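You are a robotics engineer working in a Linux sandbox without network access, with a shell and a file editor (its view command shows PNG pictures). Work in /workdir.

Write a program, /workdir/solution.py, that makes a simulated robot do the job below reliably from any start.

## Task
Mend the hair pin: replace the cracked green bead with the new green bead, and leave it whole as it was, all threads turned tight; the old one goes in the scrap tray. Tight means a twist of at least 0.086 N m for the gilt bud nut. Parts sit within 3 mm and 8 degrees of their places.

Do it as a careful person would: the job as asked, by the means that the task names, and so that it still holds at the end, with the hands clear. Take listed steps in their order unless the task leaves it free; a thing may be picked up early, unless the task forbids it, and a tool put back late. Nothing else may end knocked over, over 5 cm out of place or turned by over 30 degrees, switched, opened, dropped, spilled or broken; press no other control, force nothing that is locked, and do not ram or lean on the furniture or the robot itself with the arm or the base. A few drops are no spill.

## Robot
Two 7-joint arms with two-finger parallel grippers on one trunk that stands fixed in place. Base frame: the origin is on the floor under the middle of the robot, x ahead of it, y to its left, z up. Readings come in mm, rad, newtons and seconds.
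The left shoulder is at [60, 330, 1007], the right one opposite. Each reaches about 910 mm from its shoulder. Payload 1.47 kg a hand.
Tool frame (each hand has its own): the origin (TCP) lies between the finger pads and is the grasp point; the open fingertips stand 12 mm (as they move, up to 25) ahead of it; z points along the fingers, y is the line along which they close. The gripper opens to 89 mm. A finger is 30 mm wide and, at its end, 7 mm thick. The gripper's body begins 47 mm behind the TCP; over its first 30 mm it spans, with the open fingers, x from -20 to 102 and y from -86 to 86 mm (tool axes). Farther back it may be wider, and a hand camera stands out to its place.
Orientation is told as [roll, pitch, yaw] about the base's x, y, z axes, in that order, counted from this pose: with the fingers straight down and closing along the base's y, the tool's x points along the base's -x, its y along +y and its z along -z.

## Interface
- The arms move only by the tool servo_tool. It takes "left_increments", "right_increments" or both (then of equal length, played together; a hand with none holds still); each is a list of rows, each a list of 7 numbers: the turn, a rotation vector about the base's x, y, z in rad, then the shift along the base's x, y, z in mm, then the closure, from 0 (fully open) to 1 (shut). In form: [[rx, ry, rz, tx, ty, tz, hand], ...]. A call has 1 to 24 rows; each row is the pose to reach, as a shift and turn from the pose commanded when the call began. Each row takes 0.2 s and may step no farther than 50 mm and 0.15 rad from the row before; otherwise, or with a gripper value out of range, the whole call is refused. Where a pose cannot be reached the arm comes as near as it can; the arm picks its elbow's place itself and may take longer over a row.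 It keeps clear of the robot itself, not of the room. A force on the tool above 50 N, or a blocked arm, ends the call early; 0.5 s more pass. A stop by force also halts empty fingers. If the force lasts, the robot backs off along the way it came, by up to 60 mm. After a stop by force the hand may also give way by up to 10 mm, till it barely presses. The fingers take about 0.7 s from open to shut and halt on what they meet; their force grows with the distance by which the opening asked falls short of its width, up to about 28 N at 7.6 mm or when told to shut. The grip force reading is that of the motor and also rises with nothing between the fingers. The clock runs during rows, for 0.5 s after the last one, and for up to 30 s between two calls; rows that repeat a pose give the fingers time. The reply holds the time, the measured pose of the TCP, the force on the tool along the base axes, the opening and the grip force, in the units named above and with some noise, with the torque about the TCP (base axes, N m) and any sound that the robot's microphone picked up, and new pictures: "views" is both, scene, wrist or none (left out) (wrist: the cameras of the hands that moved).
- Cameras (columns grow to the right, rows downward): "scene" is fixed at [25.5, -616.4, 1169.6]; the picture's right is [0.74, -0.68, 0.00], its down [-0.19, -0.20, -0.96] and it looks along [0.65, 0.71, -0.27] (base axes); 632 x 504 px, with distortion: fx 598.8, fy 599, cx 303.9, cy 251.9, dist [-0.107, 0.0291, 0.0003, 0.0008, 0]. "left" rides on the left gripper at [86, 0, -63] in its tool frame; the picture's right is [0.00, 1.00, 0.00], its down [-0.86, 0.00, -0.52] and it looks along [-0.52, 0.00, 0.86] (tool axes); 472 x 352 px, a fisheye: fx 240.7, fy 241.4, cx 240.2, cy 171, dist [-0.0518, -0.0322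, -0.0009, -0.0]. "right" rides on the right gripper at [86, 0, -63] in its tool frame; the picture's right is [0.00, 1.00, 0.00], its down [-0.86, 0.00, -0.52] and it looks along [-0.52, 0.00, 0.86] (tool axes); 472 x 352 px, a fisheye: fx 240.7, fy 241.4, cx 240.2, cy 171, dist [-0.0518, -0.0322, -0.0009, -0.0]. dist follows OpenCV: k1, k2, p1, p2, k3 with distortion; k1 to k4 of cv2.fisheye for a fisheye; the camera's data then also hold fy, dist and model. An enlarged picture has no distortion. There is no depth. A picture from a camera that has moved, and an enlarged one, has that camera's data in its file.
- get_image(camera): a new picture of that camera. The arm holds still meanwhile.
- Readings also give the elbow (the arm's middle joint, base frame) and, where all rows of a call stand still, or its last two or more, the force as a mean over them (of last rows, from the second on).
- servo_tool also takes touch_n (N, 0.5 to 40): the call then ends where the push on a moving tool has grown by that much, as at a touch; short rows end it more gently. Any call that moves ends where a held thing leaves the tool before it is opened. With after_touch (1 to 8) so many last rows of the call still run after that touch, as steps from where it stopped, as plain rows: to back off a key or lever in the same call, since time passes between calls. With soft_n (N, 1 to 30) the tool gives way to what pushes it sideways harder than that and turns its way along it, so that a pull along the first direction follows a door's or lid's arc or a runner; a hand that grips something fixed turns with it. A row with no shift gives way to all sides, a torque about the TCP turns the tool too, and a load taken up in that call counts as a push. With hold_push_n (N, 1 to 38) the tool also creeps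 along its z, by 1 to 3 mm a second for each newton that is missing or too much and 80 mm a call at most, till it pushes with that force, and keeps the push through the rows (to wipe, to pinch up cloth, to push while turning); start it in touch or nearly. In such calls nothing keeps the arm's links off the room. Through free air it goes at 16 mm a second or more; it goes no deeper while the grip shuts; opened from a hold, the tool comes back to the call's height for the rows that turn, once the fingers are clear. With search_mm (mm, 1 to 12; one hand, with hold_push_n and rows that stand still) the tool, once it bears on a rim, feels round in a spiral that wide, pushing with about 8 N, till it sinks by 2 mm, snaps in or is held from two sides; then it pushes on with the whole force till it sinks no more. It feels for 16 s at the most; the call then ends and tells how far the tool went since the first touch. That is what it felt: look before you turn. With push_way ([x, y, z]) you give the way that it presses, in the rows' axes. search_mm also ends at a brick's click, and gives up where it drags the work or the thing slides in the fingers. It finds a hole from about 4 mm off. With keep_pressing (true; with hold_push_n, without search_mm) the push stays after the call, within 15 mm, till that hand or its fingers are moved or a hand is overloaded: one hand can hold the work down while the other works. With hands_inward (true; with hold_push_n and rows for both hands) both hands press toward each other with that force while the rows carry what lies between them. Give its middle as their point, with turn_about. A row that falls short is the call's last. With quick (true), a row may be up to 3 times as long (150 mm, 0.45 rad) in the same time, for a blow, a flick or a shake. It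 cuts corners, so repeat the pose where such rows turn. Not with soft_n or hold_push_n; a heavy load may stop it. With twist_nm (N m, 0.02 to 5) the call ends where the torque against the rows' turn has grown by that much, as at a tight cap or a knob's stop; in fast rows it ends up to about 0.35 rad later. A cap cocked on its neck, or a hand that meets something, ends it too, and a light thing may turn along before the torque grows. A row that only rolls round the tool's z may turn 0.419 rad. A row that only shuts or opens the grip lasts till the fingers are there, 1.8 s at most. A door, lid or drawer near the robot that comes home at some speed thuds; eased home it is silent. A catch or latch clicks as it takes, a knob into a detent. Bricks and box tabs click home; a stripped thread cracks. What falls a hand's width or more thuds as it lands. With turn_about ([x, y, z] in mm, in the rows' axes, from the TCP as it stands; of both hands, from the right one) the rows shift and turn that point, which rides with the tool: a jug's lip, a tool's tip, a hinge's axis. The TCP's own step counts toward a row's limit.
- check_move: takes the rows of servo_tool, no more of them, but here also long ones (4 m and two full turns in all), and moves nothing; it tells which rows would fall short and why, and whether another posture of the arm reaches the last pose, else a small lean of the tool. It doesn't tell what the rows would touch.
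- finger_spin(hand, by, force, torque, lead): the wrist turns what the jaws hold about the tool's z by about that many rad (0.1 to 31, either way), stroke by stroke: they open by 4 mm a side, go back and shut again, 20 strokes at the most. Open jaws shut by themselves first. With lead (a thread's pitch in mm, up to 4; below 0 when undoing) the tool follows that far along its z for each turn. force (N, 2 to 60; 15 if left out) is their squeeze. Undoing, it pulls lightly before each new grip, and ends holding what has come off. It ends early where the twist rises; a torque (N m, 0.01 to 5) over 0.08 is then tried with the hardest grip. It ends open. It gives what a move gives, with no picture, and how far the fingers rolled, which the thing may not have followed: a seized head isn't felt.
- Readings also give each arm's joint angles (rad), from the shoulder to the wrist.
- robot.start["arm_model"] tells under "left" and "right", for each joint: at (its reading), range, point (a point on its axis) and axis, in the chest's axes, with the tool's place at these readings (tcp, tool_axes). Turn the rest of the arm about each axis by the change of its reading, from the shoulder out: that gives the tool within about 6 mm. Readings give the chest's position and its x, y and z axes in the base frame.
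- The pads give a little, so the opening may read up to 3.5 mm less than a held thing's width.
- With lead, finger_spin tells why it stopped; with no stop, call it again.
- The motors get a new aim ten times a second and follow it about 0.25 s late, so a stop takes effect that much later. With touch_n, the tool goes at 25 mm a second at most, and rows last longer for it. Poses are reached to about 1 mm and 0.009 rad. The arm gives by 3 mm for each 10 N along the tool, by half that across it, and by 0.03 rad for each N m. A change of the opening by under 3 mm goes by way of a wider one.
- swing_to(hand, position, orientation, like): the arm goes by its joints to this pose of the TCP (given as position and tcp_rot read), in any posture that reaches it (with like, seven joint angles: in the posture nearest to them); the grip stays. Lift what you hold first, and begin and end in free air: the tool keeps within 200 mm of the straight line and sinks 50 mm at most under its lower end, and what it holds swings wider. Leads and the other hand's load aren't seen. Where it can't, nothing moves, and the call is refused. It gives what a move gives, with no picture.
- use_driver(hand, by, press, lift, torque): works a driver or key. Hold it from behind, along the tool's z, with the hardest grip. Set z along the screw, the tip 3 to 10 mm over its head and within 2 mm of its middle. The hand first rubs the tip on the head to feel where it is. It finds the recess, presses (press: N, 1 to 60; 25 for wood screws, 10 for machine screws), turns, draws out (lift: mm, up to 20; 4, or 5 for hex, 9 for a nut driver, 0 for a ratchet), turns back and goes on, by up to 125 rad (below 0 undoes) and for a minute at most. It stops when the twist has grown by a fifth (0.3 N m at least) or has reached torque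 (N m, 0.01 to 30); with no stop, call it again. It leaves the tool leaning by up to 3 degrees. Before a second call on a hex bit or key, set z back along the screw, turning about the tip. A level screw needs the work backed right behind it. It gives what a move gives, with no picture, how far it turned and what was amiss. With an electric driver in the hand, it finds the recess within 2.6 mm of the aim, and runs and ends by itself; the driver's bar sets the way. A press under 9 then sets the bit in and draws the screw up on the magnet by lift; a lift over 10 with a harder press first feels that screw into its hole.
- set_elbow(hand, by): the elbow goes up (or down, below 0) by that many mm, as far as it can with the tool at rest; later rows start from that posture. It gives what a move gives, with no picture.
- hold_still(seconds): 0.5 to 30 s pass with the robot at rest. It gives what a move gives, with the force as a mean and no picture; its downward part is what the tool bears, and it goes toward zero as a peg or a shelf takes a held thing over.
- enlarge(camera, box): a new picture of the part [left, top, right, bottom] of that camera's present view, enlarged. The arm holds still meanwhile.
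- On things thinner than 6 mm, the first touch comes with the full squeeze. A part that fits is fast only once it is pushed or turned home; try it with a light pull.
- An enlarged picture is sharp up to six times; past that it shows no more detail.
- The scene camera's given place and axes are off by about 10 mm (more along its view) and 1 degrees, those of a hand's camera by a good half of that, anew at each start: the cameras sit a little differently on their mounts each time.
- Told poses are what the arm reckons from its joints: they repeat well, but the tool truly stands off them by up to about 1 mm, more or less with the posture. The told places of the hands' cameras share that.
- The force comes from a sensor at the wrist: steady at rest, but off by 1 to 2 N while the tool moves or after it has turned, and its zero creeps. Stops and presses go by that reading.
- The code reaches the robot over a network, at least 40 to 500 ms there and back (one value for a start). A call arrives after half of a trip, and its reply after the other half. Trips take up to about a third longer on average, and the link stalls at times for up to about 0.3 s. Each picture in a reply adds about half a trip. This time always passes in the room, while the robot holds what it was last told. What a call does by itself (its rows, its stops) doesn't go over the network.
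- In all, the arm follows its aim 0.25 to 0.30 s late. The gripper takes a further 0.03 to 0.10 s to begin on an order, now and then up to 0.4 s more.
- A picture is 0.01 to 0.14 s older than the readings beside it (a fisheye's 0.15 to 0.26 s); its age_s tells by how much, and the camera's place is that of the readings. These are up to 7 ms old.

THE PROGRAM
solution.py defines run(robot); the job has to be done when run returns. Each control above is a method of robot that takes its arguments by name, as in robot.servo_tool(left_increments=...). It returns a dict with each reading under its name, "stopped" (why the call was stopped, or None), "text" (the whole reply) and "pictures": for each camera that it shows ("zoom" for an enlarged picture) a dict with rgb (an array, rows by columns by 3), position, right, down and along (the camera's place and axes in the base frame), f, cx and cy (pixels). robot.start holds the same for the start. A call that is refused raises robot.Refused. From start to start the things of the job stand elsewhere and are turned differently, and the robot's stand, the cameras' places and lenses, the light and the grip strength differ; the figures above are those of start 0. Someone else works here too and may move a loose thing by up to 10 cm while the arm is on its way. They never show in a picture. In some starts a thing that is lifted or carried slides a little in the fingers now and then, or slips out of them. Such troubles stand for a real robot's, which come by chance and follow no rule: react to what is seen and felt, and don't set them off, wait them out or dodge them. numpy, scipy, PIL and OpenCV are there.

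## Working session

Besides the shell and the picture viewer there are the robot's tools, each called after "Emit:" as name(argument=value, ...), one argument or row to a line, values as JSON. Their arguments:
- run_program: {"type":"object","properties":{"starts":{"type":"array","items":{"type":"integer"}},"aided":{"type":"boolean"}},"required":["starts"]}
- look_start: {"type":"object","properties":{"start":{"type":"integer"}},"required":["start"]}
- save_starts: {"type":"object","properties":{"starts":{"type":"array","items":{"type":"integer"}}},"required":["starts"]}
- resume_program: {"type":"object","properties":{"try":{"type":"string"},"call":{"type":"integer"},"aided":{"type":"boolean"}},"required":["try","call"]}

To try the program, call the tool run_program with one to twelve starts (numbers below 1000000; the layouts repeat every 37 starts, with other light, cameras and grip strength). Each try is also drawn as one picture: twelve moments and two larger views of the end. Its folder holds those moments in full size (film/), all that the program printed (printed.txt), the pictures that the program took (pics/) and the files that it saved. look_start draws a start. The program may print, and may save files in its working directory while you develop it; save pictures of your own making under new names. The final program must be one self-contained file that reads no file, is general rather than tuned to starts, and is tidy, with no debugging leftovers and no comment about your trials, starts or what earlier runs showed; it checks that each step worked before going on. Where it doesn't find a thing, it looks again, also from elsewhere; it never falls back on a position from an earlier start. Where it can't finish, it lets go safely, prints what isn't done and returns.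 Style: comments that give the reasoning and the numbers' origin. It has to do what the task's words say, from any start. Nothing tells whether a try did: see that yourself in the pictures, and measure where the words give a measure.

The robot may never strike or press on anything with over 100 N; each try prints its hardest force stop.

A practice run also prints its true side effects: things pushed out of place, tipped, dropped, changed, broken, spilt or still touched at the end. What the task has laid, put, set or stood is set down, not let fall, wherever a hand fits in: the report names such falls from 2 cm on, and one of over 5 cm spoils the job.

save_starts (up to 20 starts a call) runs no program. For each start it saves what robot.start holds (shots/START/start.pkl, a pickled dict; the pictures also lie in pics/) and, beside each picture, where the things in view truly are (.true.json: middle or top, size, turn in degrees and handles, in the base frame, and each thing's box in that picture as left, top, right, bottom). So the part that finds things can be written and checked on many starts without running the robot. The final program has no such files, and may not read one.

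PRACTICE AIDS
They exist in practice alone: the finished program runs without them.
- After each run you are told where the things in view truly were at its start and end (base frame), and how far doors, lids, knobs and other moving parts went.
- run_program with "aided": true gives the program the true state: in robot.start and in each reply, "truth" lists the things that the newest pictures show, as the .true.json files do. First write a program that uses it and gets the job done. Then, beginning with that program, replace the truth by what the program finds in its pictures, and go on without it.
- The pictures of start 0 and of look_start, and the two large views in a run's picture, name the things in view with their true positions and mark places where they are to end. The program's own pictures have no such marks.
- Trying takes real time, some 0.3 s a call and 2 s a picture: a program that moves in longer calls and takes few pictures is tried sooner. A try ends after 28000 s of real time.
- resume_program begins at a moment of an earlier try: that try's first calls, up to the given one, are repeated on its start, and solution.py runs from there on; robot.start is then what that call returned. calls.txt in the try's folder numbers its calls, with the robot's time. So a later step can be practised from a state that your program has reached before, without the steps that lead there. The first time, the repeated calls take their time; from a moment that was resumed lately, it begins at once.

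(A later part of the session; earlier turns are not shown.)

Emit:
run_program(
  starts=[4,7,9,11,13,23,24,27],
  aided=true,
)

```text
start 4: the program crashed; ended at 459 s after 210 calls; force stops 14, the hardest at 74 N; side effects: pin narrow is still touched; pin bud is still touched; picture: runs/007_start4/film.png
truly, at the start (base frame, mm): gilt foot cup middle [675.0, 20.0, 773.0], turned -90.0 degrees; new green bead middle [677.0, 187.0, 730.0], turned -109.0 degrees; fluted gilt bead middle [675.0, 20.0, 803.0], turned -90.0 degrees; red bead middle [675.0, 20.0, 816.0], turned -90.0 degrees; large petal ring middle [675.0, 20.0, 829.0], turned -90.0 degrees; white bead middle [675.0, 20.0, 841.0], turned -90.0 degrees; small petal ring middle [675.0, 20.0, 852.0], turned -90.0 degrees; blue bead middle [675.0, 20.0, 864.0], turned -90.0 degrees; gilt bud nut middle [675.0, 20.0, 882.0], turned -90.0 degrees; cracked green bead middle [675.0, 20.0, 788.0], turned -90.0 degrees; pin scrap top [690.0, -180.0, 724.0], turned -90.0 degrees
truly, at the end (base frame, mm): gilt foot cup middle [675.0, 20.0, 773.0], turned -91.0 degrees; new green bead middle [710.0, 70.0, 733.0], turned -7.0 degrees; fluted gilt bead middle [675.0, 20.0, 803.0], turned -91.0 degrees; red bead middle [675.0, 20.0, 816.0], turned -92.0 degrees; large petal ring middle [675.0, 19.0, 829.0], turned -95.0 degrees; white bead middle [675.0, 19.0, 841.0], turned -98.0 degrees; small petal ring middle [675.0, 20.0, 853.0], turned -99.0 degrees; blue bead middle [675.0, 20.0, 864.0], turned -120.0 degrees; gilt bud nut middle [675.0, 20.0, 886.0], turned 32.0 degrees; cracked green bead middle [675.0, 20.0, 788.0], turned -91.0 degrees; pin scrap top [695.0, -169.0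, 724.0], turned -90.0 degrees; hair pin leaflet middle [844.0, 3.0, 853.0], turned -90.0 degrees; scrap tray middle [695.0, -169.0, 730.0], turned -90.0 degrees; iron wire spool middle [815.0, 310.0, 738.0], turned -90.0 degrees; steel wire spool middle [815.0, -275.0, 738.0], turned -90.0 degrees; pumice tin middle [895.0, 310.0, 740.0], turned -90.0 degrees
truly, parts that move: vice screw bar turns from 0 (shut) to 200 (open) degrees: 0 at the start, 0 to 0 on the way, 0 at the end
from after the stop); the commanded pose is now the measured one
............................................................................................................................................................................................................................................................................................................................................................................................................................................................................................................................................................................................................................................................................................................................................................................................................................................................................................................................................................................................................................................................................................................................................................................................................................................................................................................................................................................................................................................................................................................................................................
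Traceback (most recent call last):
  File "solution.py", line 78, in run
    try: run_(robot)
         ~~~~^^^^^^^
  File "solution.py", line 132, in run_
    a.go(at(q,900)); a.go(at(q,760)); r=a.zoom([*q,725],50,'lies '+name); print(brief(tr(r,name))); q=tr(r,name)['centre'][:2]
                                        ~~~~~~^^^^^^^^^^^^^^^^^^^^^^^^^^
  File "solution.py", line 40, in zoom
    r=s.r.enlarge(camera=s.side,box=[int(u-half),int(v-half),int(u+half),int(v+half)])
Refused: 365 is not a number from 0 to 352

start 7: the program did not end by itself; ended at 29051 s after 26532 calls; force stops 0; side effects: none; picture: runs/007_start7/film.png
truly, at the start (base frame, mm): gilt foot cup middle [675.0, 20.0, 773.0], turned -90.0 degrees; new green bead middle [577.0, 39.0, 730.0], turned -73.0 degrees; fluted gilt bead middle [675.0, 20.0, 803.0], turned -90.0 degrees; red bead middle [675.0, 20.0, 816.0], turned -90.0 degrees; large petal ring middle [675.0, 20.0, 829.0], turned -90.0 degrees; white bead middle [675.0, 20.0, 841.0], turned -90.0 degrees; small petal ring middle [675.0, 20.0, 852.0], turned -90.0 degrees; blue bead middle [675.0, 20.0, 864.0], turned -90.0 degrees; gilt bud nut middle [675.0, 20.0, 882.0], turned -90.0 degrees; cracked green bead middle [675.0, 20.0, 788.0], turned -90.0 degrees; pin scrap top [690.0, -180.0, 724.0], turned -90.0 degrees
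truly, at the end (base frame, mm): gilt foot cup middle [675.0, 19.0, 773.0], turned -87.0 degrees; new green bead middle [577.0, 39.0, 730.0], turned -73.0 degrees; fluted gilt bead middle [675.0, 19.0, 803.0], turned -87.0 degrees; red bead middle [675.0, 19.0, 816.0], turned -87.0 degrees; large petal ring middle [675.0, 19.0, 829.0], turned -87.0 degrees; white bead middle [675.0, 19.0, 841.0], turned -87.0 degrees; small petal ring middle [675.0, 19.0, 852.0], turned -87.0 degrees; blue bead middle [675.0, 19.0, 864.0], turned -67.0 degrees; gilt bud nut middle [675.0, 20.0, 883.0], turned -6.0 degrees; cracked green bead middle [675.0, 19.0, 788.0], turned -87.0 degrees; pin scrap top [690.0, -180.0, 724.0], turned -90.0 degrees; iron wire spool middle [815.0, 310.0, 738.0], turned -90.0 degrees; copper wire spool middle [810.0, 395.0, 738.0], turned -90.0 degrees; steel casting flask middle [705.0, 485.0, 795.0], turned -90.0 degrees; pumice tin middle [895.0, 310.0, 740.0], turned -90.0 degrees; hair pin leaflet middle [841.0, 0.0, 853.0], turned -90.0 degrees
truly, parts that move: vice screw bar turns from 0 (shut) to 200 (open) degrees: 0 at the start, 0 to 0 on the way, 0 at the end
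5, 7 at its end (1 is at the shoulder); short by 3.0 mm and 0.017 rad)
   off [  6.06766914 -23.54519155  27.5689672 ] None
   !! 29038.4 left hand out of reach, approached as far as the arm can: row 2 (row 2: joint 5, 7 at its end (1 is at the shoulder); short by 3.0 mm and 0.017 rad)
   off [  6.52180448 -23.58752931  26.28868698] None
   !! 29039.6 left hand out of reach, approached as far as the arm can: row 3 (row 3: joint 5, 7 at its end (1 is at the shoulder); short by 4.0 mm and 0.017 rad)
   off [  6.37180448 -23.28752931  26.43868698] None
   !! 29040.8 left hand out of reach, approached as far as the arm can: row 3 (row 3: joint 5, 7 at its end (1 is at the shoulder); short by 4.0 mm and 0.017 rad)
   off [  6.57180448 -23.51252931  25.51368698] None
   !! 29042.1 left hand out of reach, approached as far as the arm can: row 3 (row 3: joint 5, 7 at its end (1 is at the shoulder); short by 4.0 mm and 0.017 rad)
   off [  6.52180448 -23.46252931  25.83868698] None
   !! 29043.1 left hand out of reach, approached as far as the arm can: row 2 (row 2: joint 5, 7 at its end (1 is at the shoulder); short by 3.0 mm and 0.017 rad)
   off [  6.52180448 -23.46252931  25.81368698] None
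   !! 29044.3 left hand out of reach, approached as far as the arm can: row 2 (row 2: joint 5, 7 at its end (1 is at the shoulder); short by 3.0 mm and 0.017 rad)
   off [  6.52180448 -23.46252931  25.81368698] None
   !! 29045.3 left hand out of reach, approached as far as the arm can: row 2 (row 2: joint 5, 7 at its end (1 is at the shoulder); short by 3.0 mm and 0.017 rad)
   off [  6.52180448 -23.46252931  25.81368698] None
   !! 29046.3 left hand out of reach, approached as far as the arm can: row 2 (row 2: joint 5, 7 at its end (1 is at the shoulder); short by 3.0 mm and 0.017 rad)
   off [  6.52180448 -23.46252931  25.81368698] None
   !! 29047.3 left hand out of reach, approached as far as the arm can: row 2 (row 2: joint 5, 7 at its end (1 is at the shoulder); short by 3.0 mm and 0.017 rad)
   off [  6.52180448 -23.46252931  25.81368698] None
   !! 29048.3 left hand out of reach, approached as far as the arm can: row 2 (row 2: joint 5, 7 at its end (1 is at the shoulder); short by 3.0 mm and 0.017 rad)
   off [  5.82180448 -22.56252931  26.01368698] None
   !! 29049.3 left hand out of reach, approached as far as the arm can: row 2 (row 2: joint 5, 7 at its end (1 is at the shoulder); short by 3.0 mm and 0.017 rad)
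   off [  6.09680448 -22.88752931  25.96368698] None

start 9: the program crashed; ended at 579 s after 212 calls; force stops 12, the hardest at 80 N; side effects: pin jade on the floor; pin narrow is still touched; picture: runs/007_start9/film.png
truly, at the start (base frame, mm): gilt foot cup middle [675.0, 20.0, 773.0], turned -90.0 degrees; new green bead middle [674.0, 319.0, 730.0], turned -165.0 degrees; fluted gilt bead middle [675.0, 20.0, 803.0], turned -90.0 degrees; red bead middle [675.0, 20.0, 816.0], turned -90.0 degrees; large petal ring middle [675.0, 20.0, 829.0], turned -90.0 degrees; white bead middle [675.0, 20.0, 841.0], turned -90.0 degrees; small petal ring middle [675.0, 20.0, 852.0], turned -90.0 degrees; blue bead middle [675.0, 20.0, 864.0], turned -90.0 degrees; gilt bud nut middle [675.0, 20.0, 882.0], turned -90.0 degrees; cracked green bead middle [675.0, 20.0, 788.0], turned -90.0 degrees; pin scrap top [690.0, -180.0, 724.0], turned -90.0 degrees
truly, at the end (base frame, mm): gilt foot cup middle [675.0, 20.0, 773.0], turned -95.0 degrees; fluted gilt bead middle [675.0, 20.0, 803.0], turned -95.0 degrees; red bead middle [675.0, 20.0, 816.0], turned -95.0 degrees; large petal ring middle [675.0, 20.0, 829.0], turned -95.0 degrees; white bead middle [675.0, 19.0, 841.0], turned -94.0 degrees; small petal ring middle [675.0, 20.0, 853.0], turned -146.0 degrees; blue bead middle [675.0, 20.0, 865.0], turned 5.0 degrees; gilt bud nut middle [675.0, 20.0, 886.0], turned -166.0 degrees; cracked green bead middle [675.0, 20.0, 788.0], turned -95.0 degrees; pin scrap top [687.0, -189.0, 724.0], turned -90.0 degrees; hair pin leaflet middle [847.0, 24.0, 853.0], turned -91.0 degrees; scrap tray middle [687.0, -189.0, 730.0], turned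 -90.0 degrees; iron wire spool middle [815.0, 310.0, 738.0], turned -90.0 degrees; steel wire spool middle [815.0, -275.0, 738.0], turned -90.0 degrees; pumice tin middle [895.0, 310.0, 740.0], turned -90.0 degrees; brass wire spool middle [895.0, -265.0, 738.0], turned -90.0 degrees
truly, parts that move: vice screw bar turns from 0 (shut) to 200 (open) degrees: 0 at the start, 0 to 0 on the way, 0 at the end
from after the stop); the commanded pose is now the measured one
............................................................................................................................................................................................................................................................................................................................................................................................................................................................................................................................................................................................................................................................................................................................................................................................................................................................................................................................................................................................................................................................................................................................................................................................................................................................................................................................................................................................................................................................................................................................................................
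Traceback (most recent call last):
  File "solution.py", line 78, in run
    try: run_(robot)
         ~~~~^^^^^^^
  File "solution.py", line 132, in run_
    a.go(at(q,900)); a.go(at(q,760)); r=a.zoom([*q,725],50,'lies '+name); print(brief(tr(r,name))); q=tr(r,name)['centre'][:2]
                                        ~~~~~~^^^^^^^^^^^^^^^^^^^^^^^^^^
  File "solution.py", line 40, in zoom
    r=s.r.enlarge(camera=s.side,box=[int(u-half),int(v-half),int(u+half),int(v+half)])
Refused: 364 is not a number from 0 to 352

start 11: the program crashed; ended at 360 s after 208 calls; force stops 11, the hardest at 73 N; side effects: pin jade on the floor; pin narrow is still touched; pin bud is still touched; picture: runs/007_start11/film.png
truly, at the start (base frame, mm): gilt foot cup middle [675.0, 20.0, 773.0], turned -90.0 degrees; new green bead middle [609.0, -51.0, 730.0], turned 56.0 degrees; fluted gilt bead middle [675.0, 20.0, 803.0], turned -90.0 degrees; red bead middle [675.0, 20.0, 816.0], turned -90.0 degrees; large petal ring middle [675.0, 20.0, 829.0], turned -90.0 degrees; white bead middle [675.0, 20.0, 841.0], turned -90.0 degrees; small petal ring middle [675.0, 20.0, 852.0], turned -90.0 degrees; blue bead middle [675.0, 20.0, 864.0], turned -90.0 degrees; gilt bud nut middle [675.0, 20.0, 882.0], turned -90.0 degrees; cracked green bead middle [675.0, 20.0, 788.0], turned -90.0 degrees; pin scrap top [568.0, 52.0, 724.0], turned -91.0 degrees
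truly, at the end (base frame, mm): gilt foot cup middle [675.0, 20.0, 773.0], turned -106.0 degrees; fluted gilt bead middle [675.0, 20.0, 803.0], turned -107.0 degrees; red bead middle [675.0, 20.0, 816.0], turned -107.0 degrees; large petal ring middle [675.0, 20.0, 829.0], turned -108.0 degrees; white bead middle [675.0, 20.0, 841.0], turned -129.0 degrees; small petal ring middle [675.0, 20.0, 852.0], turned -143.0 degrees; blue bead middle [675.0, 20.0, 864.0], turned -94.0 degrees; gilt bud nut middle [675.0, 20.0, 883.0], turned 81.0 degrees; cracked green bead middle [675.0, 20.0, 788.0], turned -107.0 degrees; pin scrap top [573.0, 64.0, 724.0], turned -91.0 degrees; scrap tray middle [573.0, 64.0, 730.0], turned -91.0 degrees; hair pin leaflet middle [848.0, 4.0, 853.0], turned -89.0 degrees; iron wire spool middle [815.0, 310.0, 738.0], turned -90.0 degrees; steel wire spool middle [815.0, -275.0, 738.0], turned -90.0 degrees; brass wire spool middle [895.0, -265.0, 738.0], turned -90.0 degrees; pumice tin middle [895.0, 310.0, 740.0], turned -90.0 degrees
truly, parts that move: vice screw bar turns from 0 (shut) to 200 (open) degrees: 0 at the start, 0 to 0 on the way, 0 at the end
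from after the stop); the commanded pose is now the measured one
............................................................................................................................................................................................................................................................................................................................................................................................................................................................................................................................................................................................................................................................................................................................................................................................................................................................................................................................................................................................................................................................................................................................................................................................................................................................................................................................................................................................................................................................................................................................................................
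Traceback (most recent call last):
  File "solution.py", line 78, in run
    try: run_(robot)
         ~~~~^^^^^^^
  File "solution.py", line 132, in run_
    a.go(at(q,900)); a.go(at(q,760)); r=a.zoom([*q,725],50,'lies '+name); print(brief(tr(r,name))); q=tr(r,name)['centre'][:2]
                                        ~~~~~~^^^^^^^^^^^^^^^^^^^^^^^^^^
  File "solution.py", line 40, in zoom
    r=s.r.enlarge(camera=s.side,box=[int(u-half),int(v-half),int(u+half),int(v+half)])
Refused: 363 is not a number from 0 to 352

start 13: the program ran to its end; ended at 554 s after 272 calls; force stops 0; side effects: none; picture: runs/007_start13/film.png
truly, at the start (base frame, mm): gilt foot cup middle [675.0, 70.0, 773.0], turned -90.0 degrees; new green bead middle [591.0, 250.0, 730.0], turned -135.0 degrees; fluted gilt bead middle [675.0, 70.0, 803.0], turned -90.0 degrees; red bead middle [675.0, 70.0, 816.0], turned -90.0 degrees; large petal ring middle [675.0, 70.0, 829.0], turned -90.0 degrees; white bead middle [675.0, 70.0, 841.0], turned -90.0 degrees; small petal ring middle [675.0, 70.0, 852.0], turned -90.0 degrees; blue bead middle [675.0, 70.0, 864.0], turned -90.0 degrees; gilt bud nut middle [675.0, 70.0, 882.0], turned -90.0 degrees; cracked green bead middle [675.0, 70.0, 788.0], turned -90.0 degrees; pin scrap top [690.0, -130.0, 724.0], turned -90.0 degrees
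truly, at the end (base frame, mm): gilt foot cup middle [675.0, 70.0, 773.0], turned -94.0 degrees; new green bead middle [675.0, 70.0, 788.0], turned -136.0 degrees; fluted gilt bead middle [675.0, 69.0, 803.0], turned -95.0 degrees; red bead middle [675.0, 70.0, 816.0], turned -95.0 degrees; large petal ring middle [675.0, 69.0, 829.0], turned -93.0 degrees; white bead middle [675.0, 69.0, 841.0], turned -91.0 degrees; small petal ring middle [675.0, 69.0, 852.0], turned -95.0 degrees; blue bead middle [675.0, 69.0, 864.0], turned -95.0 degrees; gilt bud nut middle [582.0, 130.0, 732.0], turned -99.0 degrees; cracked green bead middle [690.0, -130.0, 734.0], turned -94.0 degrees; pin scrap top [690.0, -130.0, 724.0], turned -90.0 degrees; hair pin leaflet middle [846.0, 70.0, 853.0], turned -90.0 degrees; scrap tray middle [690.0, -130.0, 730.0], turned -90.0 degrees; iron wire spool middle [815.0, 360.0, 738.0], turned -90.0 degrees; vice screw bar middle [350.0, -575.0, 866.0], turned to 0.0 degrees (shut 0.0, open 200.0); steel wire spool middle [815.0, -225.0, 738.0], turned -90.0 degrees
truly, parts that move: vice screw bar turns from 0 (shut) to 200 (open) degrees: 0 at the start, 0 to 0 on the way, 0 at the end; vice jaw slides from 0 (shut) to 80 (open) mm: 0 at the start, 0 to 0 on the way, 0 at the end
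0.1  0.1] F [-0.1, 0.0, -0.1] op 15.5 27.6 
over t 526.1 [666.1, 73.3, 911.4] e [ 0.3 -0.1  0.3] F [0.1, -0.5, 0.6] op 15.5 27.7 
([675.0, 70.0, 888.0], -89.0, 0) [675.4  69.9 888.3]
thread t 530.0 [665.7, 73.0, 896.6] e [-0.  -0.4 -0.5] F [0.2, 0.2, 0.0] op 15.5 28.0 
seat t 531.4 [666.1, 73.3, 886.8] e [ 0.4 -0.1  1.7] F [-0.3, 0.1, 3.2] op 15.5 28.0 
  left -0.2817506937914913
([675.0, 70.0, 864.0], -89.0, 0)
nut grip t 541.6 [582.7, 130.6, 769.4] e [0.5 0.4 0.6] F [-0.7, 2.2, 2.1] op 0.0 22.0 
([582.0, 130.0, 732.0], -99.0, 0) [675.1  69.2 908.5]
nut on t 549.4 [674.8, 71.2, 903.6] e [-0.1 -0.4  0. ] F [-0.1, -0.1, 0.3] op 0.0 23.0 stopped in row 11 (left hand): the force on the tool changed by as much as 
spin 0.0 t 551.6 [674.9, 71.1, 903.6] e [ 0.  -0.5  0. ] F [0.1, -0.1, 0.0] op 0.0 22.3 the jaws are shut, and hold nothing
['time_s: 551.6', 'fingers rolled: 0.0', 'strokes: 0', 'stopped: the jaws are shut, and hold nothing'] [0.01, 0.01, 0.0]
([582.0, 130.0, 732.0], -99.0, 0)
.........................................................................................................................................................................................................................................................................................................................................................................................................................................................................................................................................................................................................................................................................................................................................................................................................................................................................................................................................................................................................................................................................................................................................................................................................................................................................................................................................................................................................................................................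...................................................................................................

start 23: the program ran to its end; ended at 743 s after 276 calls; force stops 0; side effects: none; picture: runs/007_start23/film.png
truly, at the start (base frame, mm): gilt foot cup middle [675.0, -80.0, 773.0], turned -90.0 degrees; new green bead middle [567.0, 80.0, 730.0], turned 126.0 degrees; fluted gilt bead middle [675.0, -80.0, 803.0], turned -90.0 degrees; red bead middle [675.0, -80.0, 816.0], turned -90.0 degrees; large petal ring middle [675.0, -80.0, 829.0], turned -90.0 degrees; white bead middle [675.0, -80.0, 841.0], turned -90.0 degrees; small petal ring middle [675.0, -80.0, 852.0], turned -90.0 degrees; blue bead middle [675.0, -80.0, 864.0], turned -90.0 degrees; gilt bud nut middle [675.0, -80.0, 882.0], turned -90.0 degrees; cracked green bead middle [675.0, -80.0, 788.0], turned -90.0 degrees; pin scrap top [570.0, -53.0, 724.0], turned 106.0 degrees
truly, at the end (base frame, mm): gilt foot cup middle [675.0, -80.0, 773.0], turned -90.0 degrees; new green bead middle [675.0, -80.0, 788.0], turned 126.0 degrees; fluted gilt bead middle [675.0, -80.0, 803.0], turned -89.0 degrees; red bead middle [675.0, -80.0, 816.0], turned -90.0 degrees; large petal ring middle [675.0, -80.0, 829.0], turned -90.0 degrees; white bead middle [675.0, -80.0, 841.0], turned -89.0 degrees; small petal ring middle [675.0, -80.0, 852.0], turned -90.0 degrees; blue bead middle [675.0, -80.0, 864.0], turned -89.0 degrees; gilt bud nut middle [675.0, -80.0, 882.0], turned 39.0 degrees; cracked green bead middle [569.0, -53.0, 734.0], turned -90.0 degrees; pin scrap top [570.0, -53.0, 724.0], turned 106.0 degrees; hair pin leaflet middle [825.0, -76.0, 853.0],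 turned -88.0 degrees; scrap tray middle [570.0, -53.0, 730.0], turned 106.0 degrees; iron wire spool middle [815.0, 210.0, 738.0], turned -90.0 degrees; steel wire spool middle [815.0, -375.0, 738.0], turned -90.0 degrees; brass wire spool middle [895.0, -365.0, 738.0], turned -90.0 degrees
] e [-0.2 -0.2 -0.2] F [0.0, -0.1, 0.1] op 21.6 28.1 
([675.0, -80.0, 895.0], -85.0, 0) [675.5 -79.9 908.8]
nut on t 576.0 [674.2, -79.5, 903.8] e [ 0.6 -0.2  0. ] F [1.1, -0.2, 0.9] op 21.6 28.0 stopped in row 10 (right hand): the force on the tool changed by as much as
spin 18.85 t 637.6 [674.9, -80.2, 902.9] e [ 1.3 -0.9 -0.9] F [-1.2, 2.1, 1.6] op 33.2 0.1 
['time_s: 637.6', 'fingers rolled: 18.85', 'strokes: 7'] [-0.3, -0.17, -0.02]
([675.0, -80.0, 885.0], -70.0, 0)
spin 15.708 t 697.6 [675.0, -79.9, 901.4] e [ 1.4 -0.6 -2.4] F [-1.1, 2.4, 1.4] op 34.0 0.0 
['time_s: 697.6', 'fingers rolled: 15.708', 'strokes: 6'] [-0.35, -0.17, -0.02]
([675.0, -80.0, 883.0], 112.0, 0)
spin 7.627 t 740.6 [674.5, -80.1, 901.3] e [ 0.9 -0.8 -2.5] F [0.4, -0.2, -0.4] op 34.0 0.0 the twist at the wrist rose to the torque asked for
['time_s: 740.6', 'fingers rolled: 7.627', 'strokes: 5', 'stopped: the twist at the wrist rose to the torque asked for'] [0.03, 0.05, 0.0]
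([675.0, -80.0, 882.0], 39.0, 0)
............................................................................................................................................................................................................................................................................................................................................................................................................................................................................................................................................................................................................................................................................................................................................................................................................................................................................................................................................................................................................................................................................................................................................................................................................................................................................................................................................................................................................................................................................................................................................................

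start 24: the program ran to its end; ended at 547 s after 272 calls; force stops 0; side effects: none; picture: runs/007_start24/film.png
truly, at the start (base frame, mm): gilt foot cup middle [675.0, -80.0, 773.0], turned -90.0 degrees; new green bead middle [619.0, 105.0, 730.0], turned -30.0 degrees; fluted gilt bead middle [675.0, -80.0, 803.0], turned -90.0 degrees; red bead middle [675.0, -80.0, 816.0], turned -90.0 degrees; large petal ring middle [675.0, -80.0, 829.0], turned -90.0 degrees; white bead middle [675.0, -80.0, 841.0], turned -90.0 degrees; small petal ring middle [675.0, -80.0, 852.0], turned -90.0 degrees; blue bead middle [675.0, -80.0, 864.0], turned -90.0 degrees; gilt bud nut middle [675.0, -80.0, 882.0], turned -90.0 degrees; cracked green bead middle [675.0, -80.0, 788.0], turned -90.0 degrees; pin scrap top [690.0, -280.0, 724.0], turned -90.0 degrees
truly, at the end (base frame, mm): gilt foot cup middle [675.0, -80.0, 773.0], turned -86.0 degrees; new green bead middle [675.0, -80.0, 788.0], turned -30.0 degrees; fluted gilt bead middle [675.0, -80.0, 803.0], turned -86.0 degrees; red bead middle [675.0, -80.0, 816.0], turned -76.0 degrees; large petal ring middle [675.0, -80.0, 829.0], turned -81.0 degrees; white bead middle [675.0, -80.0, 841.0], turned -79.0 degrees; small petal ring middle [675.0, -80.0, 852.0], turned -66.0 degrees; blue bead middle [675.0, -80.0, 864.0], turned -64.0 degrees; gilt bud nut middle [585.0, -140.0, 732.0], turned -82.0 degrees; cracked green bead middle [689.0, -281.0, 734.0], turned -85.0 degrees; pin scrap top [690.0, -280.0, 724.0], turned -90.0 degrees; hair pin leaflet middle [851.0, -51.0, 853.0], turned -90.0 degrees; scrap tray middle [690.0, -280.0, 730.0], turned -90.0 degrees; iron wire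 spool middle [815.0, 210.0, 738.0], turned -90.0 degrees; steel wire spool middle [815.0, -375.0, 738.0], turned -90.0 degrees; brass wire spool middle [895.0, -365.0, 738.0], turned -90.0 degrees
truly, parts that move: vice screw bar turns from 0 (shut) to 200 (open) degrees: 0 at the start, 0 to 0 on the way, 0 at the end
 15.7 28.0 
over t 520.2 [665.6, -82.7, 911.8] e [-0.1  0.5  0.6] F [-0.1, -0.1, 0.0] op 15.7 27.5 
([675.0, -80.0, 889.0], -69.0, 0) [674.9 -79.3 888.7]
thread t 524.2 [665.8, -83.0, 896.9] e [ 0.1  0.4 -0.2] F [0.3, 0.1, 0.1] op 15.7 28.3 
seat t 525.4 [666.3, -83.1, 886.2] e [0.6 0.3 1.1] F [0.0, -0.1, 1.8] op 15.7 27.2 
  left -0.8817506937914004
([675.0, -80.0, 864.0], -69.0, 0)
   off [3.9 1.9 8.5] None
nut grip t 534.6 [589.7, -137.5, 779.0] e [0.6 0.5 0.4] F [-0.3, 0.1, 2.2] op 0.0 22.6 
([585.0, -140.0, 732.0], -82.0, 0) [675.2 -80.3 908.4]
nut on t 542.4 [673.9, -79.7, 903.1] e [ 0.2 -0.1 -0. ] F [-0.5, 0.4, 0.7] op 0.0 22.9 stopped in row 11 (right hand): the force on the tool changed by as much as
spin 0.0 t 544.5 [673.9, -79.6, 903.1] e [ 0.2 -0.  -0. ] F [0.0, 0.3, 0.2] op 0.0 23.1 the jaws are shut, and hold nothing
['time_s: 544.5', 'fingers rolled: 0.0', 'strokes: 0', 'stopped: the jaws are shut, and hold nothing'] [-0.04, 0.0, 0.0]
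([585.0, -140.0, 732.0], -82.0, 0)
............................................................................................................................................................................................................................................................................................................................................................................................................................................................................................................................................................................................................................................................................................................................................................................................................................................................................................................................................................................................................................................................................................................................................................................................................................................................................................................................................................................................................................................................................................................................................................

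start 27: the program ran to its end; ended at 700 s after 276 calls; force stops 0; side effects: none; picture: runs/007_start27/film.png
truly, at the start (base frame, mm): gilt foot cup middle [675.0, -80.0, 773.0], turned -90.0 degrees; new green bead middle [613.0, 68.0, 730.0], turned -122.0 degrees; fluted gilt bead middle [675.0, -80.0, 803.0], turned -90.0 degrees; red bead middle [675.0, -80.0, 816.0], turned -90.0 degrees; large petal ring middle [675.0, -80.0, 829.0], turned -90.0 degrees; white bead middle [675.0, -80.0, 841.0], turned -90.0 degrees; small petal ring middle [675.0, -80.0, 852.0], turned -90.0 degrees; blue bead middle [675.0, -80.0, 864.0], turned -90.0 degrees; gilt bud nut middle [675.0, -80.0, 882.0], turned -90.0 degrees; cracked green bead middle [675.0, -80.0, 788.0], turned -90.0 degrees; pin scrap top [593.0, -84.0, 724.0], turned -122.0 degrees
truly, at the end (base frame, mm): gilt foot cup middle [675.0, -80.0, 773.0], turned -90.0 degrees; new green bead middle [675.0, -80.0, 788.0], turned -122.0 degrees; fluted gilt bead middle [675.0, -80.0, 803.0], turned -89.0 degrees; red bead middle [675.0, -80.0, 816.0], turned -90.0 degrees; large petal ring middle [675.0, -80.0, 829.0], turned -90.0 degrees; white bead middle [675.0, -80.0, 841.0], turned -90.0 degrees; small petal ring middle [675.0, -80.0, 852.0], turned -73.0 degrees; blue bead middle [675.0, -80.0, 864.0], turned -89.0 degrees; gilt bud nut middle [675.0, -80.0, 882.0], turned 24.0 degrees; cracked green bead middle [594.0, -84.0, 734.0], turned -90.0 degrees; pin scrap top [593.0, -84.0, 724.0], turned -122.0 degrees; hair pin leaflet middle [814.0, -56.0, 853.0], turned -90.0 degrees; scrap tray middle [593.0, -84.0, 730.0], turned -122.0 degrees; iron wire spool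 middle [815.0, 210.0, 738.0], turned -90.0 degrees; steel wire spool middle [815.0, -375.0, 738.0], turned -90.0 degrees; pumice tin middle [895.0, 210.0, 740.0], turned -90.0 degrees
46.8] e [0.2 0.3 0.2] F [0.3, 0.1, -0.1] op 21.6 28.2 
([674.0, -80.0, 893.0], -85.0, 0) [675.3 -79.6 906.7]
nut on t 535.3 [676.1, -79.5, 903.5] e [-0.3  0.1  0. ] F [-0.4, 0.0, -0.3] op 21.6 28.3 stopped in row 10 (right hand): the force on the tool changed by as much as
spin 18.85 t 595.9 [674.5, -80.1, 902.7] e [-1.9 -0.5 -0.8] F [0.9, -1.7, -0.5] op 32.8 0.1 
['time_s: 595.9', 'fingers rolled: 18.85', 'strokes: 7'] [0.25, 0.14, -0.02]
([675.0, -80.0, 885.0], -85.0, 0)
spin 18.85 t 665.0 [675.0, -80.0, 900.5] e [-1.4 -0.4 -3. ] F [1.0, -1.7, -0.5] op 32.8 0.1 
['time_s: 665.0', 'fingers rolled: 18.85', 'strokes: 7'] [0.25, 0.14, -0.02]
([675.0, -80.0, 883.0], -85.0, 0)
spin 4.328 t 698.0 [675.2, -80.0, 900.9] e [-1.2 -0.4 -2.6] F [0.0, -0.2, 0.0] op 32.8 0.1 the twist at the wrist rose to the torque asked for
['time_s: 698.0', 'fingers rolled: 4.328', 'strokes: 4', 'stopped: the twist at the wrist rose to the torque asked for'] [0.03, 0.02, -0.01]
([675.0, -80.0, 882.0], 24.0, 0)
................................................................................................................................................................................................................................................................................................................................................................................................................................................................................................................................................................................................................................................................................................................................................................................................................................................................................................................................................................................................................................................................................................................................................................................................................................................................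............................................................................................................................................................................................................................................................................................
```

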